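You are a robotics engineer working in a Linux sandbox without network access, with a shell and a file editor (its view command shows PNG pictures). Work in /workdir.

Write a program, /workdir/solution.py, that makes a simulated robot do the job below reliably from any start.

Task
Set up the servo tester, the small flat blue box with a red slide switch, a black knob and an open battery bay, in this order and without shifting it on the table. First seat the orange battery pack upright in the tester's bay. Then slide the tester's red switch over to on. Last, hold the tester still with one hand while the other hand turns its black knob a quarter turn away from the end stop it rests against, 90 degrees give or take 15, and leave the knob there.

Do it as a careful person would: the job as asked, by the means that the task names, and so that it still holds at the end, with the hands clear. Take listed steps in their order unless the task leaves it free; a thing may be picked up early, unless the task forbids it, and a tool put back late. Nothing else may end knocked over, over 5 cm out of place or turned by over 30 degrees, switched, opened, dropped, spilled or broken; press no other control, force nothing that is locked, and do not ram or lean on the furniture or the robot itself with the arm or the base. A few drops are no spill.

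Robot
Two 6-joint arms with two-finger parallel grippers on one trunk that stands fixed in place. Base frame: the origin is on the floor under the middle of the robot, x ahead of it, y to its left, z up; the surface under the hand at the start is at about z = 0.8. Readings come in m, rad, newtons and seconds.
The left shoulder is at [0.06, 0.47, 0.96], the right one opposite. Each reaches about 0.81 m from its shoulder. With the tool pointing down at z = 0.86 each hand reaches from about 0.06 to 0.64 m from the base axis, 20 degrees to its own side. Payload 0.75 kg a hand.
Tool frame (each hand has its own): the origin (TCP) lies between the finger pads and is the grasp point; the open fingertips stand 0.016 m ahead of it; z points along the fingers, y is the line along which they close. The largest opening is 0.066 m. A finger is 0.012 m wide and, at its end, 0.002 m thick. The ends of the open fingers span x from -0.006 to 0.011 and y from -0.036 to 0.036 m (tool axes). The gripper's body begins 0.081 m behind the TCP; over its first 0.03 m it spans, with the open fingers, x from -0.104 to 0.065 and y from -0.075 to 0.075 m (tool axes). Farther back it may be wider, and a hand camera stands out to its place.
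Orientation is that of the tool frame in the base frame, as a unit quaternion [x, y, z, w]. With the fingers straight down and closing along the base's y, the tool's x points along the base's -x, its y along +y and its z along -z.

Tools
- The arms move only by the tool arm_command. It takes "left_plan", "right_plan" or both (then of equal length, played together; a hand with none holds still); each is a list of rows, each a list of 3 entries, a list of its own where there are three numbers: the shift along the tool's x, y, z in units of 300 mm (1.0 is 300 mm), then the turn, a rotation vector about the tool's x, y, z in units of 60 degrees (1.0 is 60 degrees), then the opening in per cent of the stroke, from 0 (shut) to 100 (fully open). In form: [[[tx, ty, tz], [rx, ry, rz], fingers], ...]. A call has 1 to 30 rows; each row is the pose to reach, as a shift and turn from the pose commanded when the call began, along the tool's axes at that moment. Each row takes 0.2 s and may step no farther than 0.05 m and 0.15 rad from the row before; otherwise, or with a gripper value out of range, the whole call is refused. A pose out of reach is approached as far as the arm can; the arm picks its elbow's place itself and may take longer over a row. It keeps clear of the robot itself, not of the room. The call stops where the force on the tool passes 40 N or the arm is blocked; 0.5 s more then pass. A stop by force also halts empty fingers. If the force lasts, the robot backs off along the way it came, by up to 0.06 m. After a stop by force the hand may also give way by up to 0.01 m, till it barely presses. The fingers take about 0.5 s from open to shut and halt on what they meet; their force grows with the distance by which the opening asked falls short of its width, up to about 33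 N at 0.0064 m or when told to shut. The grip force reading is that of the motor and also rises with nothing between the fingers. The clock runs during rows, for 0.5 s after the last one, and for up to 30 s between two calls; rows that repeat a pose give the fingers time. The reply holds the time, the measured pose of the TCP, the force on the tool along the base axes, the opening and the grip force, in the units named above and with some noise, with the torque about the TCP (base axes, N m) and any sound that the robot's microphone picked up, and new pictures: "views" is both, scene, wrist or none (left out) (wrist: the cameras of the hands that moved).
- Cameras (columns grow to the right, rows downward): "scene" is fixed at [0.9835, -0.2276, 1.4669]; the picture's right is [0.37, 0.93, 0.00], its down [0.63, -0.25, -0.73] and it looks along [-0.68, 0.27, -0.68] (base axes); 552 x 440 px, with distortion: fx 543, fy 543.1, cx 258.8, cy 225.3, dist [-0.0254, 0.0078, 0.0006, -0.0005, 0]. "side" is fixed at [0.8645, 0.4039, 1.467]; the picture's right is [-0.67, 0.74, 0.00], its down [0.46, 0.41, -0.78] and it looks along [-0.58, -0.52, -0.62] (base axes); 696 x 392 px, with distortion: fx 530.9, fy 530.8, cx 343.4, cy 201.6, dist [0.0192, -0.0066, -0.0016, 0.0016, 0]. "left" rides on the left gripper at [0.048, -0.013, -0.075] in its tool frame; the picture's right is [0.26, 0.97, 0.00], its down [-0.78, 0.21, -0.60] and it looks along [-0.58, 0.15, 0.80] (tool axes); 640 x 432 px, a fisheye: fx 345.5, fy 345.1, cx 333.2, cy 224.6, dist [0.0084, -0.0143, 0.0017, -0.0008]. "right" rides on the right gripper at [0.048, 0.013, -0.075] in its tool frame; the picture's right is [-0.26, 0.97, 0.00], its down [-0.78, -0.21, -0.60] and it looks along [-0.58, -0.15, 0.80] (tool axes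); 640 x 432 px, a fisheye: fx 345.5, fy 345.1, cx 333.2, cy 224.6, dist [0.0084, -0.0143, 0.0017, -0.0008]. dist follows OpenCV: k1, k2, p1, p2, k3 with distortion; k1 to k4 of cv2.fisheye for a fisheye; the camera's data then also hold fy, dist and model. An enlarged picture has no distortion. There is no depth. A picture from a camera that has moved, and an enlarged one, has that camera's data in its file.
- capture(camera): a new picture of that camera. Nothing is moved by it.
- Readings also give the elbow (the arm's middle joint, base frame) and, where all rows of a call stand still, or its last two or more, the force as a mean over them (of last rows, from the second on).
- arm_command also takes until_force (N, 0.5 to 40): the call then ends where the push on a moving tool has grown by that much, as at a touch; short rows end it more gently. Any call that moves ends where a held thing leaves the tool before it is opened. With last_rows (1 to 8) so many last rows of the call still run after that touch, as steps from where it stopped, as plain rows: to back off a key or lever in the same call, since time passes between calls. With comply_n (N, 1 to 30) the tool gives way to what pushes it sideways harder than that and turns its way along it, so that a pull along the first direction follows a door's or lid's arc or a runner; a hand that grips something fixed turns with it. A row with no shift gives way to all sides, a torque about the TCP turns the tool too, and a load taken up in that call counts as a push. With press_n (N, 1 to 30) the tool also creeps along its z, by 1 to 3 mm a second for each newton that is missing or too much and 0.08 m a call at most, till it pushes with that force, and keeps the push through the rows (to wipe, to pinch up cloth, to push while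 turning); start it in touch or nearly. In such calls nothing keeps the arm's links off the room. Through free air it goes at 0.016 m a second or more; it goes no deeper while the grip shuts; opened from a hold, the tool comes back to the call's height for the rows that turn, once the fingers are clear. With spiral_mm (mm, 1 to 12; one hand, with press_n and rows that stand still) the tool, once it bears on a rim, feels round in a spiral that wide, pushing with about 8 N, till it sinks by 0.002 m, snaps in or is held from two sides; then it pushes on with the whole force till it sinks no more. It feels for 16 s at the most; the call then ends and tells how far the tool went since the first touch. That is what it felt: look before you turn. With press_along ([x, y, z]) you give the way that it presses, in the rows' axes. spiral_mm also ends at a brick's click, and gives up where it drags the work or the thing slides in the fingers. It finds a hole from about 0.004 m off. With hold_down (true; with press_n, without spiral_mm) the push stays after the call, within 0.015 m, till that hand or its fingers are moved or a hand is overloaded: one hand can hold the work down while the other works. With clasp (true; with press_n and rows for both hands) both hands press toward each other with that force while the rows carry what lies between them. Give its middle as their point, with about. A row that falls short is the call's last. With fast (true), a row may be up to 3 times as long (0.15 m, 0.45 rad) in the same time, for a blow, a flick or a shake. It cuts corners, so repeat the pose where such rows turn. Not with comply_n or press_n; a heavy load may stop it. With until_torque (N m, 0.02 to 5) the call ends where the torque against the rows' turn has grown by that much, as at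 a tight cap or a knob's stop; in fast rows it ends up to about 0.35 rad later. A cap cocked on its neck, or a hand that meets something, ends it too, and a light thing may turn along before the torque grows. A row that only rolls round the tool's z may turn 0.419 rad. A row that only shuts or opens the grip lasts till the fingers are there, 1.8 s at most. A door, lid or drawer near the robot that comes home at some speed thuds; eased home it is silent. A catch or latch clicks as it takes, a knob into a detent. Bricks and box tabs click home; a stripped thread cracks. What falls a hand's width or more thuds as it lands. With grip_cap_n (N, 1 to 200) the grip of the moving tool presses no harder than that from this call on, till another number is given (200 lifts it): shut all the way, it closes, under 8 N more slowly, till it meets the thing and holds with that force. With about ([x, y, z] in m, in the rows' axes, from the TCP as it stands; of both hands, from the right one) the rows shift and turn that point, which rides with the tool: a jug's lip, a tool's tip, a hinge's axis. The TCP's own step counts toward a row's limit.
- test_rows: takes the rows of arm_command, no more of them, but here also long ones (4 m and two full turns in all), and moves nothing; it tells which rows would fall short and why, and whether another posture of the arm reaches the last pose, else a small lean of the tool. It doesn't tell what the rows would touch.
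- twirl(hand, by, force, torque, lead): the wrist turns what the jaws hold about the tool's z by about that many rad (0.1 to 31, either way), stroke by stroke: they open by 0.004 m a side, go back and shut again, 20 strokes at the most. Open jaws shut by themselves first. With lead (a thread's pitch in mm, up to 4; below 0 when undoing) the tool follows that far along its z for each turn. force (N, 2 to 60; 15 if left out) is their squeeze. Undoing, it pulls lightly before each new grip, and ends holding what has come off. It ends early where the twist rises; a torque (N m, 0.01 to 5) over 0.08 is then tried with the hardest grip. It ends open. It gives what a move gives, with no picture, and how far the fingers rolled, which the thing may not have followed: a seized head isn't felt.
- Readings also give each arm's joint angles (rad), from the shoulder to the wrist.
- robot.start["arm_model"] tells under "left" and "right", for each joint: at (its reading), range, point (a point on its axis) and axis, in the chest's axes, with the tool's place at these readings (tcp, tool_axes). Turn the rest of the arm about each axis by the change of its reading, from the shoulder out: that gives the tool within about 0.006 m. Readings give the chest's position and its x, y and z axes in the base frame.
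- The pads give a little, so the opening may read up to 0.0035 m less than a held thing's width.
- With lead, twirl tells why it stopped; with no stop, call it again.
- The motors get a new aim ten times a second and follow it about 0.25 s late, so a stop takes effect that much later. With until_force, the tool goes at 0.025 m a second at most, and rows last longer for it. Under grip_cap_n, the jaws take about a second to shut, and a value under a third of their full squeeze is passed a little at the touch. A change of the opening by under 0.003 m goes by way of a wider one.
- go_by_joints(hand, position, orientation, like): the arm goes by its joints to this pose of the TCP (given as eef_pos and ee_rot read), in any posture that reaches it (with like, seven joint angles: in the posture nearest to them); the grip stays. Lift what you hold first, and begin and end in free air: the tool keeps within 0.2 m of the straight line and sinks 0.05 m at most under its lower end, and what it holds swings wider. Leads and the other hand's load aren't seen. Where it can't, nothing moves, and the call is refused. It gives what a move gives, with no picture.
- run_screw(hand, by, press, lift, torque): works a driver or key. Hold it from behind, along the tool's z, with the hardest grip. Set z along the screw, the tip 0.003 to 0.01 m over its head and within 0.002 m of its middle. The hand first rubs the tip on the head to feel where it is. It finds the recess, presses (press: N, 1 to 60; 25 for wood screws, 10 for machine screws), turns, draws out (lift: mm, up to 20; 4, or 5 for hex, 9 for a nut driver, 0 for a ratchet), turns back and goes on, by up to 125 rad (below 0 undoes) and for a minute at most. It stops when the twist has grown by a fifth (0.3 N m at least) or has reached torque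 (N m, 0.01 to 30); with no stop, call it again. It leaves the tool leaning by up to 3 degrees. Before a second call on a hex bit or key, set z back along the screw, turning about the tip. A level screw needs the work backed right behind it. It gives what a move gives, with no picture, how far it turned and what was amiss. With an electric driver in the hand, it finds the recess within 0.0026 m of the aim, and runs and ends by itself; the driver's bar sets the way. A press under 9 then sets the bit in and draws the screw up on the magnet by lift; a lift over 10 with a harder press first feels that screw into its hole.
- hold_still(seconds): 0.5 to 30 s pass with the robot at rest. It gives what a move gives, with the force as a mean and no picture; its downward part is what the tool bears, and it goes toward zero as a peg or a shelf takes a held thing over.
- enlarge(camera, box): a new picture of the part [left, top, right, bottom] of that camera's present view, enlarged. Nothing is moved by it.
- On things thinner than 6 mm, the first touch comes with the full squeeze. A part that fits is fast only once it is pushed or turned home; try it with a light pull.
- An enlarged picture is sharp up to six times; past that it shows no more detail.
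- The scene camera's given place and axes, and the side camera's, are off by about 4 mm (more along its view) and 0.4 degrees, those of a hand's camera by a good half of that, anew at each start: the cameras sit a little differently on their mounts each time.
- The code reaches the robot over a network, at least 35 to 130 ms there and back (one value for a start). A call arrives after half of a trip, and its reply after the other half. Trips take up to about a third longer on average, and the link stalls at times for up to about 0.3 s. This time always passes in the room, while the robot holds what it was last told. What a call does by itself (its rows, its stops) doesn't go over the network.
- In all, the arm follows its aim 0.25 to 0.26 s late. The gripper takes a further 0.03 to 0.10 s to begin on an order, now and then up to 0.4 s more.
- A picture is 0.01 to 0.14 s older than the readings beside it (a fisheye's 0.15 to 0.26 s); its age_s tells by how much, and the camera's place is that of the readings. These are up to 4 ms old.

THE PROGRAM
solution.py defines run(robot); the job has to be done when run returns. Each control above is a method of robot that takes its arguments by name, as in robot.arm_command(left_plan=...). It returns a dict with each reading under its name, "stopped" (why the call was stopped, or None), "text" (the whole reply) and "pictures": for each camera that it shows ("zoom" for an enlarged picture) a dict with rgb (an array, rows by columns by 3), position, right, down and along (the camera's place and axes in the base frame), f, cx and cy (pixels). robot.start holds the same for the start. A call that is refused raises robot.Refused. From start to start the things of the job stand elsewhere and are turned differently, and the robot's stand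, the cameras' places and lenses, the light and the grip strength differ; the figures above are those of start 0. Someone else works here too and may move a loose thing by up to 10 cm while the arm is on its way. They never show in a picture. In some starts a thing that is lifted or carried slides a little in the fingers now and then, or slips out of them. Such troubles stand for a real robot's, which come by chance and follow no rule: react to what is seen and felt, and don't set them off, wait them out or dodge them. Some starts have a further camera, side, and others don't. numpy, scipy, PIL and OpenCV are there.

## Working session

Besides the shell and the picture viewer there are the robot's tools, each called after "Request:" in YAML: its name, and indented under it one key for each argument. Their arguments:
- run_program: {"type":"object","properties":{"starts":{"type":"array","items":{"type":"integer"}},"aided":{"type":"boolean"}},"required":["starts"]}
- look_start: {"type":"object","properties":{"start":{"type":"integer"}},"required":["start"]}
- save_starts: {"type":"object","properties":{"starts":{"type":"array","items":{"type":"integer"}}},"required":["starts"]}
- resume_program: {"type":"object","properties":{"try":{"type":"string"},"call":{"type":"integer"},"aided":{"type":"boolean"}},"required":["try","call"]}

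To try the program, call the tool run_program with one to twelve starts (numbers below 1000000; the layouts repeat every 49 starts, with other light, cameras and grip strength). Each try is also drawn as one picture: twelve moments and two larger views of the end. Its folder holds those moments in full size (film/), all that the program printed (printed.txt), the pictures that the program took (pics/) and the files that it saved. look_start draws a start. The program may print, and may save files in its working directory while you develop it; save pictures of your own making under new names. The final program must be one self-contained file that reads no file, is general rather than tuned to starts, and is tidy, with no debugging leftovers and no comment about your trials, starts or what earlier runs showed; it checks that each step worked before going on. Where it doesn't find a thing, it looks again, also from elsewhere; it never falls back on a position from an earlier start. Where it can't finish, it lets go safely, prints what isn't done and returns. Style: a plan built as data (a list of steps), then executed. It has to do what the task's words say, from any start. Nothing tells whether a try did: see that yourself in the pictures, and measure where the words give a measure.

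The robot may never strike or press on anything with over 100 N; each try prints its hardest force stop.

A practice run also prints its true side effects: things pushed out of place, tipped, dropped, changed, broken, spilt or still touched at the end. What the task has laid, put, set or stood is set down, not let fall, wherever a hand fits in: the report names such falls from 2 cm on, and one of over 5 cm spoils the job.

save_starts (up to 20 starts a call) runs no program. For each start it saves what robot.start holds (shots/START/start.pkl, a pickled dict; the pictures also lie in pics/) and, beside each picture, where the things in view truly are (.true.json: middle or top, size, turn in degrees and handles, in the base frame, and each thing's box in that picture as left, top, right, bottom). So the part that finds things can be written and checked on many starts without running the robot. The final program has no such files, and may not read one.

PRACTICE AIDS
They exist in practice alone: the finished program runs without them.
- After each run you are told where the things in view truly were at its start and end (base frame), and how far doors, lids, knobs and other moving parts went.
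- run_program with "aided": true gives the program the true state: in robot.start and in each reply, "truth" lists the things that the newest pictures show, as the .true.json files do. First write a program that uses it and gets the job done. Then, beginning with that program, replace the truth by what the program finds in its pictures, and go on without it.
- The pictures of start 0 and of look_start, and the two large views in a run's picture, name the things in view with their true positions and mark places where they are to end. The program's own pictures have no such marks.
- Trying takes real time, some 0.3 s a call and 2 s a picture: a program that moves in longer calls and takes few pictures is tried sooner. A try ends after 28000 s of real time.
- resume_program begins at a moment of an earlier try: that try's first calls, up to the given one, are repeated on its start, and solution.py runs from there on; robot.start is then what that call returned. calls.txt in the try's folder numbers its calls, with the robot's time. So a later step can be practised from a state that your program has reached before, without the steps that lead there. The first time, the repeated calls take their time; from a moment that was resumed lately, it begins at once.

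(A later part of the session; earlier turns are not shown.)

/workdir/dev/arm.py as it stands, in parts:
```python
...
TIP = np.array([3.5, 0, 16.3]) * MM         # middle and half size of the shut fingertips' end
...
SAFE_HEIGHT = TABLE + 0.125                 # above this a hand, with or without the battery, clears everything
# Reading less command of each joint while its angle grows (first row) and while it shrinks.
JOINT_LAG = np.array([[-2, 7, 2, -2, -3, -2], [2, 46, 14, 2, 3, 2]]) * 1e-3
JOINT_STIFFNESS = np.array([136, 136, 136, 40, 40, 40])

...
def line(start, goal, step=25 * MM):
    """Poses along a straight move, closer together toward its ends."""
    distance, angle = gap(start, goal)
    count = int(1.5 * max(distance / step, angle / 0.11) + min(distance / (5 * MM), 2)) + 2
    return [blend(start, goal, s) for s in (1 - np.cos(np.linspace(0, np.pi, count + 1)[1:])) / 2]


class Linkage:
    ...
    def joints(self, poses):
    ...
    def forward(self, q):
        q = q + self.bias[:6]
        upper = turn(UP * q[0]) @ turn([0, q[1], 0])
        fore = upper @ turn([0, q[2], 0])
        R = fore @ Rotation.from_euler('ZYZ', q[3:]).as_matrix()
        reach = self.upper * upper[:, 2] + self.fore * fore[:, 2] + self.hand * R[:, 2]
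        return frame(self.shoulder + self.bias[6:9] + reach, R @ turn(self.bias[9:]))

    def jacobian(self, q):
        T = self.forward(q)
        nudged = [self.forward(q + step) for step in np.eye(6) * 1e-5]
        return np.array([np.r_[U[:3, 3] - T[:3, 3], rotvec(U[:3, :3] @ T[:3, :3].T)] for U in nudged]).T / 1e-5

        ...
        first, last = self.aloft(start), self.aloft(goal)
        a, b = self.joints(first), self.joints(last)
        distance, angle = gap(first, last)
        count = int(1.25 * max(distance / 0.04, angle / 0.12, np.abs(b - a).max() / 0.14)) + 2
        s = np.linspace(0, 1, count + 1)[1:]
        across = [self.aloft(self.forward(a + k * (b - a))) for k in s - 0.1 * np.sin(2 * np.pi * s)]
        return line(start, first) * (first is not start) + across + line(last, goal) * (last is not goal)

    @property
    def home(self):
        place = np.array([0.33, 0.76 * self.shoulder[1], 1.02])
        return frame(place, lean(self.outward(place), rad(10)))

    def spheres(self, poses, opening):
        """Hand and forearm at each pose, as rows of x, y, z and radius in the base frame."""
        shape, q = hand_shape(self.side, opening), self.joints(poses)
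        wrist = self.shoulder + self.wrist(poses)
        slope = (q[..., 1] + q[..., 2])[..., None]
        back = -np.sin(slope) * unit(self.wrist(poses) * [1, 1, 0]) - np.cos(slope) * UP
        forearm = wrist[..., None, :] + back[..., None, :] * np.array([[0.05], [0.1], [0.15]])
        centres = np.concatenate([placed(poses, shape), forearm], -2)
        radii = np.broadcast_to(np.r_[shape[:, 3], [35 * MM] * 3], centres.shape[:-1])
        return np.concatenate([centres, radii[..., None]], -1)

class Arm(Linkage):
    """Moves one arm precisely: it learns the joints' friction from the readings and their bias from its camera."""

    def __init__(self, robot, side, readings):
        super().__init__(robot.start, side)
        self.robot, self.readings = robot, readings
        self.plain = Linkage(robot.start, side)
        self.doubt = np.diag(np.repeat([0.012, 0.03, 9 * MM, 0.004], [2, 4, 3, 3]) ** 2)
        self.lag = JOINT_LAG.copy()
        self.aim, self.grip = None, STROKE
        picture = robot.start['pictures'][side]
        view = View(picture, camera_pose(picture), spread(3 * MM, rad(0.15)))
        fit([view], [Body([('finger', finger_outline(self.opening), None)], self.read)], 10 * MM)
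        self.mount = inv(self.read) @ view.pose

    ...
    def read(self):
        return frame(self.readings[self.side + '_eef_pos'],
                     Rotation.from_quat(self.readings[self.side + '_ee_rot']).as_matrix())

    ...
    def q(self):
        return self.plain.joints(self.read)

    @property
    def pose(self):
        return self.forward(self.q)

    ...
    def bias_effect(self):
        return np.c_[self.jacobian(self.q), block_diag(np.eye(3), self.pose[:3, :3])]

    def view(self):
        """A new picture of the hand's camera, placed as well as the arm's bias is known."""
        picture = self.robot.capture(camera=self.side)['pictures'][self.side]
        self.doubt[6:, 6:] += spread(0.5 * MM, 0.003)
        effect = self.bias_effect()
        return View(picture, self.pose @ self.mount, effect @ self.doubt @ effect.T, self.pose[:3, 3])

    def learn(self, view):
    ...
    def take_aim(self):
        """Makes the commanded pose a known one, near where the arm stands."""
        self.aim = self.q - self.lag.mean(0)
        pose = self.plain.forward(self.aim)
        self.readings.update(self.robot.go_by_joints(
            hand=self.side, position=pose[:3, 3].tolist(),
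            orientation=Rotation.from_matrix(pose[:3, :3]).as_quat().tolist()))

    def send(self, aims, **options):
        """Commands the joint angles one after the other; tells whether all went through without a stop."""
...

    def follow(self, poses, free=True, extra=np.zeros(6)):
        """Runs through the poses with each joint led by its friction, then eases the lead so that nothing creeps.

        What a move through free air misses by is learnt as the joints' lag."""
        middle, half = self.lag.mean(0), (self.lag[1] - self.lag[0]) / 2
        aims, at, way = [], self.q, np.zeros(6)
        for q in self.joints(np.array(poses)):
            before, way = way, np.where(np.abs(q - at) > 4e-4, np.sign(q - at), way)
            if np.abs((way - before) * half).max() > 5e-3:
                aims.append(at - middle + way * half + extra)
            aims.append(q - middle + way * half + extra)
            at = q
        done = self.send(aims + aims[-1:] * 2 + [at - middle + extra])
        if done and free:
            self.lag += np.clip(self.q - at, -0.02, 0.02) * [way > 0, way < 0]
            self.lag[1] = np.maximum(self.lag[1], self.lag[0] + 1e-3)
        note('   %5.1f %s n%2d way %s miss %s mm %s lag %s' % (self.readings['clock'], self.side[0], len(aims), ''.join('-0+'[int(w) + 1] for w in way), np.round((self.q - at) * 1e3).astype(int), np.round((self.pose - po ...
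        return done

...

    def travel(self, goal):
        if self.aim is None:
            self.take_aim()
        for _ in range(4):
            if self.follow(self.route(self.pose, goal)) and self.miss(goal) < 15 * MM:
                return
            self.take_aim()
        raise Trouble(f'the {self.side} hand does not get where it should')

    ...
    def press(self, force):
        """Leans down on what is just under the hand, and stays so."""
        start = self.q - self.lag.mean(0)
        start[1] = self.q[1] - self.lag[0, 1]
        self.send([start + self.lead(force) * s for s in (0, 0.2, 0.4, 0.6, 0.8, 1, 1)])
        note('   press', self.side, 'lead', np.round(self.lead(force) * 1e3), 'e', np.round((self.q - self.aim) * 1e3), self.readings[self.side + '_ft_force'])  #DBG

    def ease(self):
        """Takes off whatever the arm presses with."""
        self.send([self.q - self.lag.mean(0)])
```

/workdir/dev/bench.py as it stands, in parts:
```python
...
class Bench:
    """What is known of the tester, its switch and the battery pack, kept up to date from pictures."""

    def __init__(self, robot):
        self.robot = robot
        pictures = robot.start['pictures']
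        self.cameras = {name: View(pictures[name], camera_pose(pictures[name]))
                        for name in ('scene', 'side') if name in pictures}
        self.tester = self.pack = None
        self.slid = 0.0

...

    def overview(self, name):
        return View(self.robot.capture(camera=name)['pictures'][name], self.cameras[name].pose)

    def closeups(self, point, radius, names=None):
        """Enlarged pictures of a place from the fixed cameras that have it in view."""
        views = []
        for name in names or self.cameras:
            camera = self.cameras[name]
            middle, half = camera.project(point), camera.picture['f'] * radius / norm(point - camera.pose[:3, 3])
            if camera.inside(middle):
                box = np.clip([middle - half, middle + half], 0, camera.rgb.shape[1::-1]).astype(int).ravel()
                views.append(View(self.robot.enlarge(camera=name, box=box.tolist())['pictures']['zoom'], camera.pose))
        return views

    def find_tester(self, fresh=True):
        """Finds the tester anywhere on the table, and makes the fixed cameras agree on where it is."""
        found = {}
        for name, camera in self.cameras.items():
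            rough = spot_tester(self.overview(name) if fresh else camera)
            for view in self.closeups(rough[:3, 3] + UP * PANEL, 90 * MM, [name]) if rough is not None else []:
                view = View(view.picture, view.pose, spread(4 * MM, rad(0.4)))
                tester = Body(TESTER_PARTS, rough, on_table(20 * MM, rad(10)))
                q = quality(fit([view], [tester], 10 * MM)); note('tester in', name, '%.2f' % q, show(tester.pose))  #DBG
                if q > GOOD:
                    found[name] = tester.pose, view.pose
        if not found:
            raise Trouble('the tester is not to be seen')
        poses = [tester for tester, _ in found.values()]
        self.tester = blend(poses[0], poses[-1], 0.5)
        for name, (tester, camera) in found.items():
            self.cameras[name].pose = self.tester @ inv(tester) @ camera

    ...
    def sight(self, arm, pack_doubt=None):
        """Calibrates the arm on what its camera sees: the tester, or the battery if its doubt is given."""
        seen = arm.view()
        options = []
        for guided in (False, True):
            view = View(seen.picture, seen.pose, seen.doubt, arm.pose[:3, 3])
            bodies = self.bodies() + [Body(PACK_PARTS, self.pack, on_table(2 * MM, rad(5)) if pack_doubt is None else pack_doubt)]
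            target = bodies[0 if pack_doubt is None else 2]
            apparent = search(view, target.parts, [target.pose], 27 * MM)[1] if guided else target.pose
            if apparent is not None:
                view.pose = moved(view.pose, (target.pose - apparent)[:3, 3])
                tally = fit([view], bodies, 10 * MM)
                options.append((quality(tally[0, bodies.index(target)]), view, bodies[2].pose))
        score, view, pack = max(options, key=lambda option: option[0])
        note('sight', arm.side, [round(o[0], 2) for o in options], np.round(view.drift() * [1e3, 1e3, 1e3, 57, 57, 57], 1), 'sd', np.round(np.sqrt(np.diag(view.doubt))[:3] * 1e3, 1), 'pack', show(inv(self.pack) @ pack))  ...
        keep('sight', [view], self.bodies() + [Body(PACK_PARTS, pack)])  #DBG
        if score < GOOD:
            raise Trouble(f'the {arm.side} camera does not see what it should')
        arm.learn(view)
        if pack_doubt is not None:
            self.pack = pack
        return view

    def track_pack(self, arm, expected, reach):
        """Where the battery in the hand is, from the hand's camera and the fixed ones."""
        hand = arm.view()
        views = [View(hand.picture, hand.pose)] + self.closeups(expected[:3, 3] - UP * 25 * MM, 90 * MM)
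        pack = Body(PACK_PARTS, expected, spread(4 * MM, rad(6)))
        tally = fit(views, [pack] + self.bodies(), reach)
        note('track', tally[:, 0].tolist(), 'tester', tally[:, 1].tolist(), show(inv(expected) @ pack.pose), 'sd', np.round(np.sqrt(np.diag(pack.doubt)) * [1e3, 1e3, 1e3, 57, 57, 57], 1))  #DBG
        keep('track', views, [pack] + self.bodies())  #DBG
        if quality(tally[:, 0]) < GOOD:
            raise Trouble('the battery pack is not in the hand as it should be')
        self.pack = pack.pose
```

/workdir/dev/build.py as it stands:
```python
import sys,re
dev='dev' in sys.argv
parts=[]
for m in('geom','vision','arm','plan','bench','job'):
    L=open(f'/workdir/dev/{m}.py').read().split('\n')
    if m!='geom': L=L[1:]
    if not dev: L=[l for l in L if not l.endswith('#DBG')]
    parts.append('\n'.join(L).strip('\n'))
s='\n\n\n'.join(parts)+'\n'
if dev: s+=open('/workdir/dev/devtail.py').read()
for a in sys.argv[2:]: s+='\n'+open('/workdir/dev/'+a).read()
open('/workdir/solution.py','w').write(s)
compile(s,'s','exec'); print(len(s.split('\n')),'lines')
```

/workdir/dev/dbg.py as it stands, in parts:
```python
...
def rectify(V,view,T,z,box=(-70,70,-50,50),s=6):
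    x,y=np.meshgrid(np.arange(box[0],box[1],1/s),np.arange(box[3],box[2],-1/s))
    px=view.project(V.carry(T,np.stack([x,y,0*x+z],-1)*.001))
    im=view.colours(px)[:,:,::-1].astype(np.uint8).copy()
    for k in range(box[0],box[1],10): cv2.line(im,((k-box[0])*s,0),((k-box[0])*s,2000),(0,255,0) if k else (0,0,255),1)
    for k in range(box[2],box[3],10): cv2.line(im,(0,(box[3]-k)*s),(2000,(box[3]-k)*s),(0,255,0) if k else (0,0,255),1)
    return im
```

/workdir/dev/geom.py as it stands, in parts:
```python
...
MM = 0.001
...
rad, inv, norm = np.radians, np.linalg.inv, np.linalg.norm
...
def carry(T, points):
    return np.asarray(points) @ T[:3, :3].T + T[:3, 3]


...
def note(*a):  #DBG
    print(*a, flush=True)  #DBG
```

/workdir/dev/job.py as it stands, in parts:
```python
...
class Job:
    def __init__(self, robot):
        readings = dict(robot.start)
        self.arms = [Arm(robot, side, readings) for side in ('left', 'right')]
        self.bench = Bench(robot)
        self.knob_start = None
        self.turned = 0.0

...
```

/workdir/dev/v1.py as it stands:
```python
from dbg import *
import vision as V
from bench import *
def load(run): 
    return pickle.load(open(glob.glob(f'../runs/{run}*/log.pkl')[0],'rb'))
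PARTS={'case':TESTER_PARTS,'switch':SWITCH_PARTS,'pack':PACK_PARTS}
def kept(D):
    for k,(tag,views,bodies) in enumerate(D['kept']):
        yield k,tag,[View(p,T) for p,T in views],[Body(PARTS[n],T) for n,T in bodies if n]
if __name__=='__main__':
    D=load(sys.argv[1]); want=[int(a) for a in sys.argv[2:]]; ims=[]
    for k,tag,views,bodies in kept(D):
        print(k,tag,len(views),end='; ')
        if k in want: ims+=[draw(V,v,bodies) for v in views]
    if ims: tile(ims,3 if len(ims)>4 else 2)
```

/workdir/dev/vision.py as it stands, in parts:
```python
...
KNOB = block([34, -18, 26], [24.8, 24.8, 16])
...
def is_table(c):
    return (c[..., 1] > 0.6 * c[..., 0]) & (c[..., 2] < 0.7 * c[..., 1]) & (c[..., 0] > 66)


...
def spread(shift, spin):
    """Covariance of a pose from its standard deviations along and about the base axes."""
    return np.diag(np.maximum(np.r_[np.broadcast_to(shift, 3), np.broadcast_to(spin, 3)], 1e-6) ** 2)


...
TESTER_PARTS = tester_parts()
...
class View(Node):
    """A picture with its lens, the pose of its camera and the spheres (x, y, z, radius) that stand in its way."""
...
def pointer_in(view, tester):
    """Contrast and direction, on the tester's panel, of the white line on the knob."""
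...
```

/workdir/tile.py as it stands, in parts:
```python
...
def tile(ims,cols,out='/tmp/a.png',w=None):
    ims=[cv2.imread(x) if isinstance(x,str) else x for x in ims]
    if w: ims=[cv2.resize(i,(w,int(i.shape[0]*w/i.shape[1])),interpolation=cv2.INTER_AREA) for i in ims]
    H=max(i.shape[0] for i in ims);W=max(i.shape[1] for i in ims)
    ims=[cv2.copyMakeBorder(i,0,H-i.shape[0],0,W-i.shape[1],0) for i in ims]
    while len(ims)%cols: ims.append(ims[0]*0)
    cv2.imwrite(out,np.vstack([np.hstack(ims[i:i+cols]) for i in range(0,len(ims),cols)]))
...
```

```bash
cd /workdir/dev; python3 - <<'E'
s=open('vision.py').read()
s=s.replace("return (c[..., 1] > 0.6 * c[..., 0]) & (c[..., 2] < 0.7 * c[..., 1]) & (c[..., 0] > 66)","return (c[..., 1] > 0.56 * c[..., 0]) & (c[..., 2] < 0.73 * c[..., 1]) & (c[..., 0] > 30)")
open('vision.py','w').write(s)

s=open('arm.py').read()
s=s.replace('''# Reading less command of each joint while its angle grows (first row) and while it shrinks.
JOINT_LAG = np.array([[-2, 7, 2, -2, -3, -2], [2, 46, 14, 2, 3, 2]]) * 1e-3
JOINT_STIFFNESS''','''ELBOW_CRANK = np.arctan(0.2)                # the upper arm's line lies this far off the joints' zero
JOINT_STIFFNESS''')
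s=s.replace('''class Arm(Linkage):''','''class Friction:
    """How far each joint rests from its command: a sag, less a drag in the direction of its last move."""

    def __init__(self, linkage):
        self.linkage = linkage
        self.terms = np.array([[0, 27, 6, 0, 1, 0], [2, 20, 7, 2.5, 3, 2.5]]).T * 1e-3
        self.doubt = np.array([np.diag([sag, drag]) ** 2 for sag, drag in
                               zip([1, 3, 3, 2, 2, 2], [1, 3, 2, 1.5, 1.5, 1.5])]) * 1e-6

    def weights(self, q, way):
        load = np.ones(6)
        load[1] = norm((self.linkage.forward(q)[:3, 3] - self.linkage.shoulder)[:2]) / 0.5
        return np.c_[load, -way * load]

    def lag(self, q, way=np.zeros(6)):
        return (self.terms * self.weights(q, way)).sum(1)

    def learn(self, q, way, miss, travel):
        """Kalman update from a free move's miss; the sag is the less certain, the more the posture changed."""
        self.doubt[:, 0, 0] += (np.array([1, 2, 3, 6, 5, 6]) * 1e-3 * min(0.15 + 2 * travel, 1)) ** 2
        h = self.weights(q, way) * np.abs(way)[:, None]
        pull = np.einsum('jab,jb->ja', self.doubt, h)
        gain = pull / ((pull * h).sum(1) + 2.5e-3 ** 2)[:, None]
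        self.terms += gain * np.clip(miss, -0.015, 0.015)[:, None]
        self.doubt -= gain[:, :, None] * pull[:, None]


class Arm(Linkage):''')
s=s.replace("        self.lag = JOINT_LAG.copy()\n","        self.friction = Friction(self.plain)\n")
s=s.replace('''        return self.plain.joints(self.read)
''','''        """The joints' readings, refined by the finer reading of the tool's place."""
        mirror = 1 if self.side == 'right' else -1
        q = np.delete(self.readings[self.side + '_joint angles'], 2) * [mirror, 1, 1, mirror, 1, mirror]
        q[1:3] += ELBOW_CRANK, -ELBOW_CRANK
        return q + np.linalg.pinv(self.plain.jacobian(q)[:3]) @ (self.read - self.plain.forward(q))[:3, 3]
''')
s=s.replace("self.aim = self.q - self.lag.mean(0)","self.aim = self.slack")
s=s.replace('''    @property
    def opening(self):''','''    @property
    def slack(self):
        """The command under which the arm stays where it is and presses on nothing."""
        return self.q - self.friction.lag(self.q)

    @property
    def opening(self):''')
a=s.index("    def follow(self"); b=s.index("    def travel(self")
s=s[:a]+'''    def follow(self, poses, free=True):
        """Runs through the poses with each joint led by its friction, then eases the lead so that nothing creeps.

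        What a move through free air misses by teaches the friction."""
        lag, start = self.friction.lag, self.q
        aims, at, way = [], start, np.zeros(6)
        for q in self.joints(np.array(poses)):
            before, way = way, np.where(np.abs(q - at) > 4e-4, np.sign(q - at), way)
            if np.abs(lag(at, way) - lag(at, before)).max() > 5e-3:
                aims.append(at - lag(at, way))
            aims.append(q - lag(q, way))
            at = q
        done = self.send(aims + aims[-1:] * 2 + [at - lag(at)])
        if done and free:
            self.friction.learn(at, way, self.q - at, norm(at - start))
        note('   %5.1f %s n%2d way %s miss %s mm %s terms %s' % (self.readings['clock'], self.side[0], len(aims), ''.join('-0+'[int(w) + 1] for w in way), np.round((self.q - at) * 1e3).astype(int), np.round((self.pose - poses[-1])[:3, 3] * 1e3, 1), np.round(self.friction.terms * 1e3).astype(int).tolist()))  #DBG
        return done

    def move(self, goal, within=1.0, tries=4):
        """Goes straight to the goal and corrects until the fingertips are within so many metres of it."""
        for _ in range(tries):
            if self.follow(line(self.pose, goal)) and self.miss(goal) < within:
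                break

    def miss(self, goal):
        """The fingertips' distance from the goal, of which height counts half."""
        return norm((carry(self.pose, TIP) - carry(goal, TIP)) * [1, 1, 0.5])

'''+s[b:]
s=s.replace('''        start = self.q - self.lag.mean(0)
        start[1] = self.q[1] - self.lag[0, 1]
''','''        start = self.q - self.friction.lag(self.q, np.eye(6)[1])
''')
s=s.replace("self.send([self.q - self.lag.mean(0)])","self.send([self.slack])")
s=s.replace('''    def view(self):
        """A new picture of the hand's camera, placed as well as the arm's bias is known."""
        picture = self.robot.capture(camera=self.side)['pictures'][self.side]
        self.doubt[6:, 6:] += spread(0.5 * MM, 0.003)
        effect = self.bias_effect()
        return View(picture, self.pose @ self.mount, effect @ self.doubt @ effect.T, self.pose[:3, 3])
''','''    def snap(self):
        self.doubt[6:, 6:] += spread(0.5 * MM, 0.003)
        return self.robot.capture(camera=self.side)['pictures'][self.side]

    def view(self, picture, blinds):
        """The hand camera's picture, placed as well as the arm's bias is known."""
        effect = self.bias_effect()
        return View(picture, self.pose @ self.mount, effect @ self.doubt @ effect.T, self.pose[:3, 3], blinds)
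''')
open('arm.py','w').write(s)

s=open('bench.py').read()
s=s.replace('''    def __init__(self, robot):
        self.robot = robot
''','''    def __init__(self, robot, arms):
        self.robot, self.arms = robot, arms
''')
s=s.replace('''    def overview(self''','''    def hands(self):
        return np.vstack([arm.spheres(arm.pose, arm.opening) for arm in self.arms])

    def overview(self''')
s=s.replace("views.append(View(self.robot.enlarge(camera=name, box=box.tolist())['pictures']['zoom'], camera.pose))","""picture = self.robot.enlarge(camera=name, box=box.tolist())['pictures']['zoom']
                views.append(View(picture, camera.pose, blinds=self.hands()))""")
s=s.replace("view = View(view.picture, view.pose, spread(4 * MM, rad(0.4)))","view = View(view.picture, view.pose, spread(4 * MM, rad(0.4)), blinds=self.hands())")
s=s.replace("        seen = arm.view()\n","        picture = arm.snap()\n")
s=s.replace("view = View(seen.picture, seen.pose, seen.doubt, arm.pose[:3, 3])","view = arm.view(picture, self.hands())")
s=s.replace("""        hand = arm.view()
        views = [View(hand.picture, hand.pose)] +""","""        views = [View(arm.snap(), arm.pose @ arm.mount, blinds=self.hands())] +""")
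open('bench.py','w').write(s)
s=open('job.py').read()
s=s.replace("Bench(robot)","Bench(robot, self.arms)")
open('job.py','w').write(s)
E
cat > /tmp/x.py <<'E'
import sys; sys.path.insert(0,'/workdir/dev')
from v1 import *
class R: pass
for s in range(0,40,3):
    r=R(); r.start=pickle.load(open(f'/workdir/shots/{s}/start.pkl','rb'))
    for side in('left','right'):
        a=Arm(r,side,dict(r.start)); print(s,side,np.round((a.q-a.plain.joints(a.read))*1e3),np.round(a.friction.lag(a.q)*1e3),end=' | ')
    print()
E
python3 /tmp/x.py; python3 build.py dev
```

```text
0 left [ 0.  1. -2. -1.  2.  0.] [ 0. 23.  6.  0.  1.  0.] | 0 right [-0.  1. -2.  0.  2. -2.] [ 0. 22.  6.  0.  1.  0.] | 
3 left [-0.  0. -0.  0.  0.  1.] [ 0. 23.  6.  0.  1.  0.] | 3 right [ 0.  1. -1. -0.  2.  1.] [ 0. 23.  6.  0.  1.  0.] | 
6 left [ 1.  2. -3. -3.  4.  2.] [ 0. 20.  6.  0.  1.  0.] | 6 right [-0.  2. -3.  1.  3. -2.] [ 0. 27.  6.  0.  1.  0.] | 
9 left [-1.  1. -1.  1.  2. -1.] [ 0. 23.  6.  0.  1.  0.] | 9 right [ 0.  1. -2. -1.  2. -1.] [ 0. 25.  6.  0.  1.  0.] | 
12 left [ 1.  2. -2. -2.  3. -1.] [ 0. 19.  6.  0.  1.  0.] | 12 right [-0.  1. -3.  1.  2. -1.] [ 0. 27.  6.  0.  1.  0.] | 
15 left [ 1.  0. -0. -2.  1.  2.] [ 0. 22.  6.  0.  1.  0.] | 15 right [ 1.  1. -2. -1.  3. -1.] [ 0. 23.  6.  0.  1.  0.] | 
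18 left [-1.  1. -1.  1.  1. -1.] [ 0. 24.  6.  0.  1.  0.] | 18 right [ 1.  2. -2. -1.  3. -1.] [ 0. 22.  6.  0.  1.  0.] | 
21 left [-1.  0. -0.  2.  0. -1.] [ 0. 22.  6.  0.  1.  0.] | 21 right [-0.  1. -1.  0.  2. -1.] [ 0. 23.  6.  0.  1.  0.] | 
24 left [ 0.  0. -0. -1.  0.  2.] [ 0. 23.  6.  0.  1.  0.] | 24 right [ 0.  1. -2. -1.  3. -2.] [ 0. 22.  6.  0.  1.  0.] | 
27 left [ 0.  1. -1. -0.  2.  1.] [ 0. 20.  6.  0.  1.  0.] | 27 right [ 1.  1. -1. -1.  1.  1.] [ 0. 21.  6.  0.  1.  0.] | 
30 left [-0.  2. -2.  1.  3.  1.] [ 0. 22.  6.  0.  1.  0.] | 30 right [-0.  2. -2.  0.  3. -1.] [ 0. 22.  6.  0.  1.  0.] | 
33 left [ 0.  1. -2. -0.  2.  0.] [ 0. 20.  6.  0.  1.  0.] | 33 right [ 1.  2. -4. -2.  4. -0.] [ 0. 24.  6.  0.  1.  0.] | 
36 left [-0.  1. -1.  1.  1. -1.] [ 0. 24.  6.  0.  1.  0.] | 36 right [ 0.  1. -1. -1.  1.  0.] [ 0. 22.  6.  0.  1.  0.] | 
39 left [ 0.  0. -1. -0.  1.  1.] [ 0. 24.  6.  0.  1.  0.] | 39 right [ 0.  1. -1. -0.  2.  0.] [ 0. 22.  6.  0.  1.  0.] | 
1413 lines
```

Request:
run_program:
  starts: [8]
  aided: true

```text
start 8: the program ran to its end; ended at 297 s after 185 calls; force stops 0; side effects: none; picture: runs/008_start8/film.png
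truly, at the start (base frame, m): battery pack middle [0.507, 0.166, 0.836], turned 151.0 degrees; servo tester bay top [0.383, -0.01, 0.822], turned -68.0 degrees; servo tester switch middle [0.337, -0.02, 0.825], slid to 0.0 (shut 0.0, open 0.012); servo tester middle [0.377, -0.053, 0.822], turned -68.0 degrees; servo tester knob middle [0.373, -0.091, 0.826], turned to -70.0 degrees (shut -70.0, open 70.0); extension lead plug middle [0.394, -0.046, 0.825], turned -68.0 degrees; servo extension lead middle [0.639, -0.034, 0.806]
truly, at the end (base frame, m): battery pack middle [0.382, -0.008, 0.858], turned 112.0 degrees; servo tester bay top [0.382, -0.009, 0.822], turned -67.0 degrees; servo tester switch middle [0.341, -0.03, 0.825], slid to 0.012 (shut 0.0, open 0.012); servo tester middle [0.377, -0.052, 0.822], turned -67.0 degrees; servo tester knob middle [0.374, -0.091, 0.826], turned to 22.0 degrees (shut -70.0, open 70.0); extension lead plug middle [0.393, -0.045, 0.825], turned -67.0 degrees
truly, parts that move: servo tester switch slides from 0 (shut) to 12 (open) mm: 0 at the start, 0 to 12 on the way, 12 at the end; servo tester knob turns from -70 (shut) to 70 (open) degrees: -70 at the start, -70 to 22.6 on the way, 22 at the end; servo tester bay contact slides from 0 (shut) to 2 (open) mm: -0 at the start, -0 to 2.1 on the way, 2.1 at the end; throttle knob turns from -60 (shut) to 60 (open) degrees: -60 at the start, -60 to -60 on the way, -60 at the end; thrust stand arming switch slides from 0 (shut) to 12 (open) mm: 0 at the start, 0 to 0 on the way, 0 at the end
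60.0 r n 6 way 0---++ miss [-1 -1 -2  0  1 -2] mm [0.5 0.3 1.1] terms [[0, 2], [25, 22], [8, 7], [-2, 2], [2, 4], [-1, 3]]
inspect 0.84 [0.0 -0.1 0.0 | -0.0 0.0 -0.0]
sight right [np.float64(0.67), np.float64(0.67)] [-0.2  0.4  0.   0.1  0.   0. ] sd [0.2 0.2 0.2] pack [1.4 -0.0 0.0 | 0.0 -0.0 -1.9]
pointer [(4, np.float64(143.4)), (93, np.float64(88.3)), (70, np.float64(77.3))]
turned 78.87307055761929 holder [0.9 -1.0 1.2 | 0.1 0.1 0.0]
   TRUTH ry pack ([0.382, -0.008, 0.858], 112.0, 0);  switch 0.012;  tester ([0.377, -0.052, 0.822], -67.0, 0); er knob 11.3
   262.6 r n 3 way --++-+ miss [-1 -1  1  1 -2 -1] mm [0.4 0.1 0.3] terms [[-1, 2], [25, 22], [8, 7], [-1, 2], [0, 4], [-1, 3]]
   264.9 r n 5 way 0+++-- miss [ 0 -2  1 -3  3  1] mm [-0.3 -1.   0.4] terms [[-1, 2], [24, 22], [8, 7], [-3, 2], [2, 4], [-1, 3]]
   267.1 r n 5 way 0+++-- miss [ 0  1 -2  3  2 -2] mm [-0.   0.6  0.2] terms [[-1, 2], [25, 22], [8, 7], [-2, 2], [2, 4], [-2, 3]]
knob gripped 0.0229 [-0.2 0.3 -0.1 | 0.0 0.1 -0.0]
   270.6 r n 4 way +-++-+ miss [-2 -2  3  5 -4  0] mm [ 0.  -0.   0.1] terms [[-1, 2], [25, 22], [8, 7], [-2, 2], [2, 4], [-2, 3]]
   274.3 r n 6 way 0---++ miss [ 0  1 -3  0 -1  2] mm [0.8 0.6 0.4] terms [[-1, 2], [25, 22], [7, 7], [-2, 2], [2, 4], [-1, 2]]
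inspect 0.80 [-0.1 0.1 -0.0 | -0.0 -0.0 0.2]
sight right [np.float64(0.66), np.float64(0.66)] [-0.1 -0.4 -0.1 -0.   0.1 -0. ] sd [0.2 0.2 0.3] pack [0.9 0.6 0.0 | -0.0 0.0 0.0]
pointer [(4, np.float64(-17.3)), (6, np.float64(-124.0)), (93, np.float64(66.2))]
turned 100.98911081727199 holder [0.9 -1.0 1.2 | 0.1 0.1 0.0]
   TRUTH ry pack ([0.382, -0.008, 0.858], 112.0, 0);  switch 0.012;  tester ([0.377, -0.052, 0.822], -67.0, 0); er knob 22.0
   277.0 r n 3 way -+--+- miss [ 1  3 -4  1  2  0] mm [-0.2  0.8 -0.2] terms [[0, 2], [25, 22], [5, 7], [-1, 2], [3, 4], [-1, 2]]
   280.6 r n12 way ----++ miss [ 1  3 -5 -2  3  3] mm [ 0.3  0.7 -0. ] terms [[0, 2], [25, 22], [5, 7], [-1, 2], [3, 4], [-1, 2]]
   285.3 r n17 way --+--- miss [ 3  1 -2 -2  2  6] mm [-0.1  0.7  0.4] terms [[1, 2], [26, 22], [4, 7], [-3, 2], [5, 4], [5, 2]]
   290.5 l n15 way +-+++- miss [ 0 -4 -2 -6  2  7] mm [ 0.2 -1.   3. ] terms [[0, 2], [26, 21], [4, 6], [10, 3], [0, 3], [-6, 2]]
   296.7 l n22 way +-+++- miss [-1 -3  2 -9  1  5] mm [-1.6 -1.6  0.2] terms [[-1, 2], [25, 20], [5, 6], [2, 3], [1, 3], [-2, 3]]
inspect 0.81 [-0.0 -0.0 0.0 | -0.0 0.0 0.0]
pointer [(186, np.float64(62.4)), (188, np.float64(75.9))]
calls 185 pictures 65 clock 296.7
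```

```bash
cd /workdir; cut -c1-200 runs/008*/printed.txt | grep -v "^ *[0-9.]* [lr] n" 
```

```text
== find the tester and the battery pack
tester in scene 0.82 [376.0 -55.1 800.0 | -0.0 -0.0 -67.6]
tester in side 0.75 [372.4 -51.9 800.0 | 0.0 0.0 -67.4]
pack in scene 0.41 [499.8 160.5 836.0 | 0.0 -0.0 155.1]
== seat the battery pack in the bay
carry cost 0.3 l tilt18 bank -0 bend1.27 lift0.74 > l tilt18 bank -0 bend1.01 lift0.84 width 0.022000000000000002 seat
sight left [np.float64(0.59), np.float64(0.59)] [-4.3 -3.3  4.6 -1.7  0.2  1.3] sd [1.3 1.2 0.7] pack [0.0 -0.0 -0.0 | -0.0 -0.0 0.0]
sight left [np.float64(0.49), np.float64(0.49)] [-2.2 -0.3 -0.2  0.3 -0.2  0. ] sd [1.1 1.2 0.7] pack [-2.3 -5.9 0.0 | -0.0 -0.0 -2.9]
sight left [np.float64(0.76), np.float64(0.79)] [-0.1  0.2  0.2 -0.  -0.1 -0. ] sd [1.  1.3 0.4] pack [-0.4 -0.2 -0.0 | -0.0 -0.0 -1.0]
sight left [np.float64(0.79), np.float64(0.79)] [ 0.1  0.3 -0.3 -0.2  0.1  0. ] sd [1.1 1.3 0.5] pack [-0.5 -0.5 0.0 | -0.0 -0.0 0.9]
gripped 0.0212 0.022000000000000002 [0.6 -0.6 -0.5 | 0.5 -0.1 0.8]
track [[47, 67], [0, 6], [40, 65]] tester [[81, 130], [255, 296], [150, 185]] [0.8 0.2 1.4 | -0.1 -0.2 1.0] sd [0.2 0.2 0.2 0.5 0.4 0.4]
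track [[47, 67], [0, 3], [39, 66]] tester [[62, 105], [258, 299], [175, 225]] [0.1 -0.0 0.1 | -0.2 0.0 -0.2] sd [0.2 0.2 0.2 0.5 0.4 0.5]
off [-0.2 0.2 0.0 | -0.2 0.1 -0.2]
lowered [0.5 -0.1 3.1 | -0.2 0.2 -0.1]
   press left lead [-0. 26. 15.  2.  9. -0.] e [  0. -15.  -9.  -1.  -8.  -1.] [-0.7, 2.9, 10.6]
pressed [1.4 -0.8 0.8 | -0.2 0.1 0.1]
   TRUTH ry pack ([0.382, -0.008, 0.858], 111.0, 0);  switch 0.0;  tester ([0.377, -0.053, 0.822], -67.0, 0); er knob -70.0
inspect 0.78 [-0.3 0.1 -0.0 | -0.0 0.0 0.1]
seated? 0.63 [0.4 -0.3 -0.3 | 0.0 0.3 -0.5]
switch [[15.0, -0.0001], [14.0, 0.0006], [3.0, 0.0079], [2.0, 0.012]]
pointer [(176, np.float64(163.9)), (182, np.float64(167.2))]
== slide the switch to on
slide cost 0.1 r tilt10 bank  3 bend1.18 lift0.82
sight right [np.float64(0.62), np.float64(0.62)] [-0.1 -2.8  0.7 -1.  -0.6 -2.3] sd [0.6 0.9 0.6] pack [0.4 0.0 0.0 | 0.0 -0.0 -0.4]
sight right [np.float64(0.58), np.float64(0.58)] [-0.5  0.9 -0.8 -0.3 -0.1  0. ] sd [0.2 0.3 0.4] pack [0.0 0.0 0.0 | 0.0 0.0 0.0]
   press right lead [-0. 23. 13.  1.  5. -0.] e [ -1. -14.  -8.  -0.  -5.  -4.] [-2.6, -3.2, 12.6]
on cap [-45.0 -20.5 47.8 | -124.7 123.4 13.6] [-45.7 -20.1 50.9 | -124.4 123.4 13.9]
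   TRUTH ry pack ([0.383, -0.009, 0.858], 111.0, 0);  switch 0.0005;  tester ([0.377, -0.053, 0.822], -67.0, 0); er knob -70.0
   slide 4 [ 2.5 -0.1  0. ] [  2. -10. -16.  -1.   1.  -1.] [7.8, 12.7, 17.3] []
   slide 7 [ 4.9 -0.2  0.2] [  3.  -9. -17.  -2.   2.   1.] [7.6, 14.7, 17.0] []
   slide 10 [8.3 0.  0.2] [  3. -10. -16.  -3.   1.   1.] [7.5, 13.6, 16.1] []
   TEXT ['heard: click']
   slide 13 [10.6 -0.2 -0.1] [  4.  -9. -16.  -4.  -0.   3.] [6.5, 12.6, 17.5] ['heard: click']
   slide 16 [11.7  0.   0.2] [  7.  -9. -17.  -3.  -6.   4.] [9.0, 17.1, 15.8] []
   slide 19 [11.8 -0.1  0.2] [ 10.  -6. -22.   0.  -7.   7.] [8.8, 19.9, 14.3] []
   slide 22 [12.5 -0.7 -0.1] [ 14.  -5. -23.   2.  -9.   7.] [10.1, 22.8, 13.7] []
   TRUTH ry pack ([0.383, -0.009, 0.858], 111.0, 0);  switch 0.012;  tester ([0.377, -0.053, 0.822], -67.0, 0); er knob -70.0
inspect 0.80 [0.1 -0.1 -0.0 | -0.0 0.0 0.1]
switch [[2.0, 0.0], [3.0, 0.0043], [27.0, 0.0119], [27.0, 0.012]]
== turn the knob a quarter turn
turn cost 1.4 r tilt14 bank  8 bend1.26 lift0.80 -90 hold l tilt40 bank  0 bend1.50 lift0.76 [-55. -26.  24.]
sight left [np.float64(0.44), np.float64(0.44)] [-0.4  1.9 -0.9  0.3 -0.1  0.2] sd [0.5 0.4 0.4] pack [-0.7 0.3 -0.0 | 0.0 -0.0 -0.5]
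sight left [np.float64(0.61), np.float64(0.61)] [-0.1 -0.2 -0.   0.   0.  -0.1] sd [0.3 0.2 0.2] pack [-0.1 0.2 -0.0 | -0.0 0.0 0.3]
   press left lead [-0. 24. 15.  9.  2. -0.] e [ -0. -14. -10.  -9.  -2.  -2.] [-1.4, 1.6, 11.9]
holding [-61.6 -23.9 37.1 | 27.0 137.7 -10.0] [-61.8 -23.3 38.3 | 27.1 137.8 -9.9]
   TRUTH ry pack ([0.383, -0.009, 0.858], 111.0, 0);  switch 0.012;  tester ([0.377, -0.053, 0.822], -67.0, 0); er knob -70.0
sight right [np.float64(0.85), np.float64(0.85)] [ 0.9 -0.3 -0.1 -0.2 -0.   0.1] sd [0.5 0.5 0.3] pack [0.1 0.1 0.0 | 0.0 -0.0 -1.5]
sight right [np.float64(0.65), np.float64(0.65)] [-0.4  0.3 -0.  -0.1  0.   0.1] sd [0.2 0.2 0.3] pack [0.4 -0.6 0.0 | 0.0 -0.0 -1.4]
knob gripped 0.0234 [-0.2 -1.2 1.0 | -0.0 -0.1 0.1]
inspect 0.81 [-0.1 -0.5 -0.0 | -0.0 0.0 -0.4]
sight right [np.float64(0.85), np.float64(0.85)] [-0.1 -0.3 -0.2 -0.4  0.2 -0.2] sd [0.2 0.2 0.2] pack [0.0 0.0 0.0 | 0.0 0.0 0.0]
pointer [(148, np.float64(65.3)), (15, np.float64(70.9)), (126, np.float64(67.4))]
turned 101.88037730530247 holder [0.6 -0.8 1.2 | 0.1 0.0 0.0]
   TRUTH ry pack ([0.382, -0.009, 0.858], 111.0, 0);  switch 0.012;  tester ([0.376, -0.053, 0.822], -68.0, 0); er knob 19.7
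knob gripped 0.0228 [-1.2 -0.3 -1.4 | 0.1 -0.3 -0.1]
inspect 0.83 [-0.7 1.1 -0.0 | -0.0 0.0 1.0]
sight right [np.float64(0.67), np.float64(0.67)] [0.4 0.5 0.1 0.  0.  0. ] sd [0.2 0.2 0.2] pack [1.4 -0.1 0.0 | 0.0 -0.0 -2.3]
pointer [(3, np.float64(128.4)), (95, np.float64(90.7)), (69, np.float64(79.2))]
turned 76.42563621094698 holder [0.7 -0.9 1.2 | 0.2 0.1 0.0]
   TRUTH ry pack ([0.382, -0.008, 0.858], 112.0, 0);  switch 0.012;  tester ([0.377, -0.052, 0.822], -67.0, 0); er knob 9.3
knob gripped 0.0227 [0.0 0.5 -0.6 | 0.1 -0.1 -0.1]
inspect 0.79 [-0.0 -0.1 -0.0 | -0.0 -0.0 -0.0]
sight right [np.float64(0.75), np.float64(0.75)] [-0.4 -0.1 -0.3 -0.1  0.1  0. ] sd [0.2 0.2 0.3] pack [0.9 0.5 0.0 | -0.0 0.0 0.1]
pointer [(8, np.float64(-5.2)), (3, np.float64(-147.1)), (100, np.float64(65.9))]
turned 101.2516694931375 holder [0.7 -1.0 1.2 | 0.2 0.1 0.0]
   TRUTH ry pack ([0.382, -0.008, 0.858], 112.0, 0);  switch 0.012;  tester ([0.377, -0.052, 0.822], -67.0, 0); er knob 22.5
knob gripped 0.0229 [0.3 0.1 -0.5 | -0.1 -0.3 0.1]
inspect 0.83 [0.1 -0.2 -0.0 | -0.0 0.0 -0.1]
sight right [np.float64(0.65), np.float64(0.65)] [ 0.5  0.3  0.3 -0.  -0.  -0. ] sd [0.2 0.2 0.2] pack [1.4 -0.2 0.0 | 0.0 -0.0 -2.1]
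pointer [(4, np.float64(130.6)), (94, np.float64(88.3)), (82, np.float64(77.5))]
turned 78.90844249246632 holder [0.7 -1.1 1.2 | 0.2 0.1 0.1]
   TRUTH ry pack ([0.382, -0.008, 0.858], 112.0, 0);  switch 0.012;  tester ([0.377, -0.052, 0.822], -67.0, 0); er knob 11.4
knob gripped 0.0228 [-0.4 0.3 -1.5 | 0.0 -0.2 -0.2]
inspect 0.79 [-0.1 0.0 -0.0 | -0.0 -0.0 0.1]
sight right [np.float64(0.76), np.float64(0.76)] [-0.1 -0.2 -0.1 -0.   0.1 -0. ] sd [0.2 0.2 0.3] pack [0.9 0.5 0.0 | -0.0 0.0 0.0]
pointer [(6, np.float64(-6.9)), (6, np.float64(-124.5)), (100, np.float64(66.0))]
turned 101.21843185989039 holder [0.7 -1.1 1.2 | 0.2 0.1 0.1]
   TRUTH ry pack ([0.382, -0.008, 0.858], 112.0, 0);  switch 0.012;  tester ([0.377, -0.052, 0.822], -67.0, 0); er knob 22.6
knob gripped 0.0231 [-0.8 0.1 -0.2 | 0.1 -0.2 0.0]
inspect 0.83 [-0.0 0.1 -0.0 | -0.0 0.0 0.1]
sight right [np.float64(0.63), np.float64(0.63)] [ 0.1 -0.   0.  -0.   0.   0.1] sd [0.2 0.2 0.2] pack [1.4 -0.1 0.0 | 0.0 -0.0 -2.2]
pointer [(2, np.float64(-113.0)), (88, np.float64(88.0)), (70, np.float64(77.3))]
turned 79.16195402350395 holder [0.7 -1.1 1.2 | 0.2 0.1 0.1]
   TRUTH ry pack ([0.382, -0.008, 0.858], 112.0, 0);  switch 0.012;  tester ([0.377, -0.052, 0.822], -67.0, 0); er knob 11.6
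knob gripped 0.0233 [-0.1 0.0 0.5 | -0.0 0.0 -0.2]
inspect 0.80 [0.1 -0.3 0.0 | 0.0 -0.0 -0.2]
sight right [np.float64(0.63), np.float64(0.63)] [ 0.1 -0.1 -0.1  0.   0.  -0.1] sd [0.2 0.2 0.3] pack [0.9 0.5 0.0 | -0.0 0.0 0.0]
pointer [(10, np.float64(-10.8)), (6, np.float64(-118.3)), (93, np.float64(65.6))]
turned 101.58061285882302 holder [0.9 -1.0 1.2 | 0.2 0.1 0.0]
   TRUTH ry pack ([0.382, -0.008, 0.858], 112.0, 0);  switch 0.012;  tester ([0.377, -0.052, 0.822], -67.0, 0); er knob 22.5
knob gripped 0.0228 [0.3 -0.3 -0.5 | -0.1 -0.2 0.1]
inspect 0.84 [0.0 -0.1 0.0 | -0.0 0.0 -0.0]
sight right [np.float64(0.67), np.float64(0.67)] [-0.2  0.4  0.   0.1  0.   0. ] sd [0.2 0.2 0.2] pack [1.4 -0.0 0.0 | 0.0 -0.0 -1.9]
pointer [(4, np.float64(143.4)), (93, np.float64(88.3)), (70, np.float64(77.3))]
turned 78.87307055761929 holder [0.9 -1.0 1.2 | 0.1 0.1 0.0]
   TRUTH ry pack ([0.382, -0.008, 0.858], 112.0, 0);  switch 0.012;  tester ([0.377, -0.052, 0.822], -67.0, 0); er knob 11.3
knob gripped 0.0229 [-0.2 0.3 -0.1 | 0.0 0.1 -0.0]
inspect 0.80 [-0.1 0.1 -0.0 | -0.0 -0.0 0.2]
sight right [np.float64(0.66), np.float64(0.66)] [-0.1 -0.4 -0.1 -0.   0.1 -0. ] sd [0.2 0.2 0.3] pack [0.9 0.6 0.0 | -0.0 0.0 0.0]
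pointer [(4, np.float64(-17.3)), (6, np.float64(-124.0)), (93, np.float64(66.2))]
turned 100.98911081727199 holder [0.9 -1.0 1.2 | 0.1 0.1 0.0]
   TRUTH ry pack ([0.382, -0.008, 0.858], 112.0, 0);  switch 0.012;  tester ([0.377, -0.052, 0.822], -67.0, 0); er knob 22.0
inspect 0.81 [-0.0 -0.0 0.0 | -0.0 0.0 0.0]
pointer [(186, np.float64(62.4)), (188, np.float64(75.9))]
calls 185 pictures 65 clock 296.7
```

View /workdir/runs/008_start8/film.png

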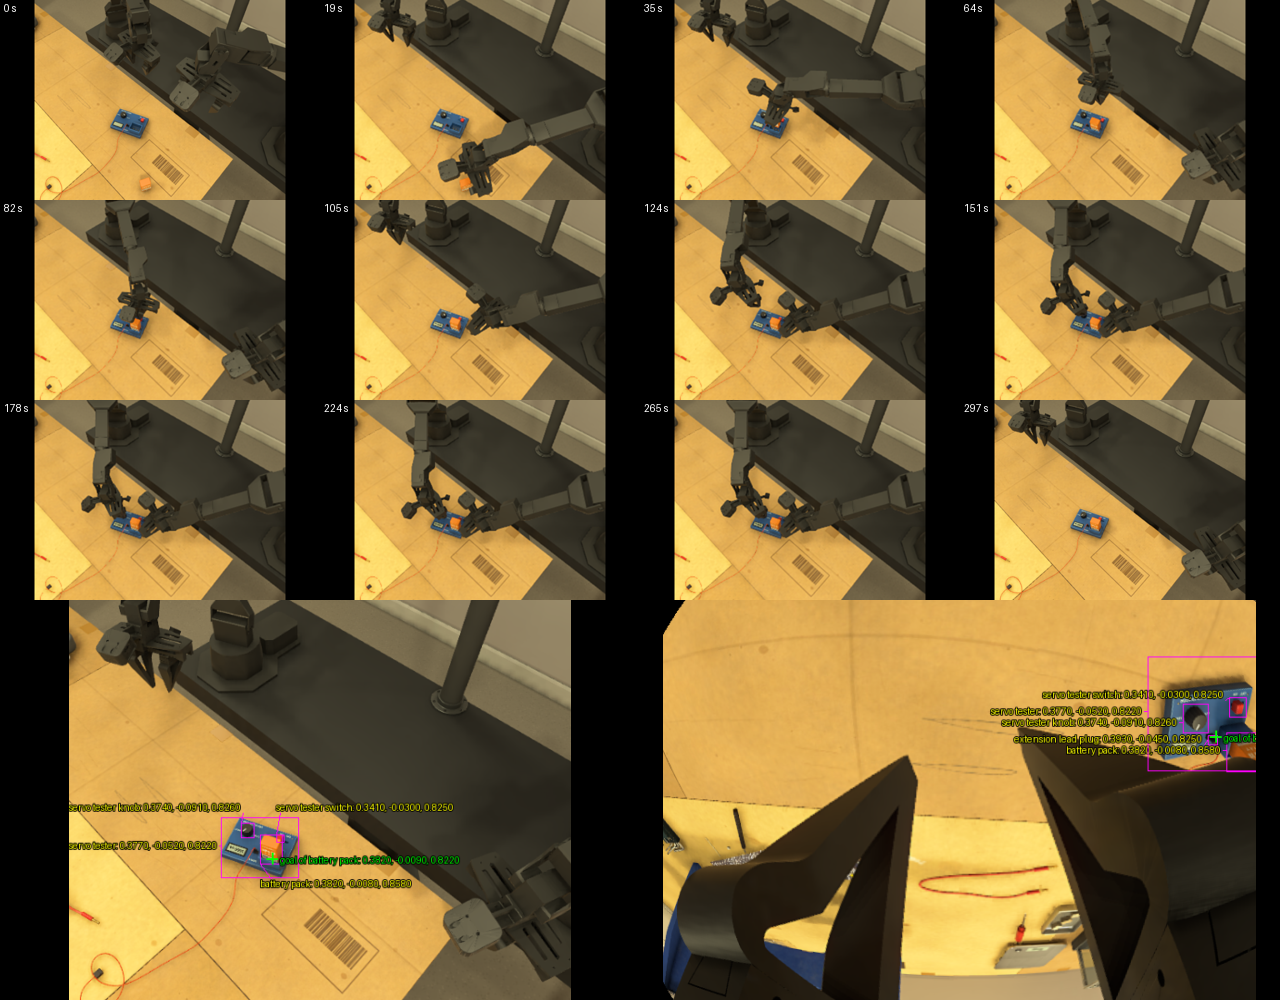

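```bash
cd /workdir/dev; cat > /tmp/x.py <<'E'
import sys; sys.path.insert(0,'/workdir/dev')
from v1 import *
D=load('008')
K=list(kept(D)); 
seated=[k for k in K if k[1]=='seated'][0]; T0=[b for b in seated[3] if b.parts is TESTER_PARTS][0].pose
T1=K[-1][3][0].pose
z=[r['pictures']['zoom'] for n,kw,r in D['log'] if n=='enlarge'][-2:]
views=[(v,T0) for v in seated[2]]+[(View(p,v.pose),T1) for p,v in zip(z,seated[2])]+[(K[-1][2][0],T1),(K[-2][2][0],T1)]
ims=[rectify(V,v,T,34,(14,54,-38,2),10) for v,T in views]
tile(ims,3)
for h in(33,34,35,36,37):
    V.KNOB[1,2]=h*MM; print(h,[np.round(np.array(pointer_in(v,T))*[1,57.3],1) for v,T in views])
E
python3 /tmp/x.py
```

```text
33 [array([175.6, 166.7]), array([181.1, 172.8]), array([185.5,  58. ]), array([184.9,  82.7]), array([94.6, 65.3]), array([70., 76.])]
34 [array([176.5, 163.9]), array([182.1, 167.2]), array([186. ,  62.4]), array([187.5,  76. ]), array([93.2, 66.2]), array([71.5, 76.5])]
35 [array([177. , 161.2]), array([186. , 162.2]), array([187.3,  66.6]), array([187.8,  70.4]), array([92.9, 67.2]), array([72.1, 77.3])]
36 [array([176.4, 158.4]), array([186.1, 157. ]), array([188.1,  70.2]), array([190.2,  64.8]), array([93.1, 68.1]), array([71.3, 78. ])]
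37 [array([176.8, 155.6]), array([183. , 151.5]), array([186.6,  74.5]), array([186.9,  59.2]), array([92.7, 69. ]), array([70.9, 78.7])]
```

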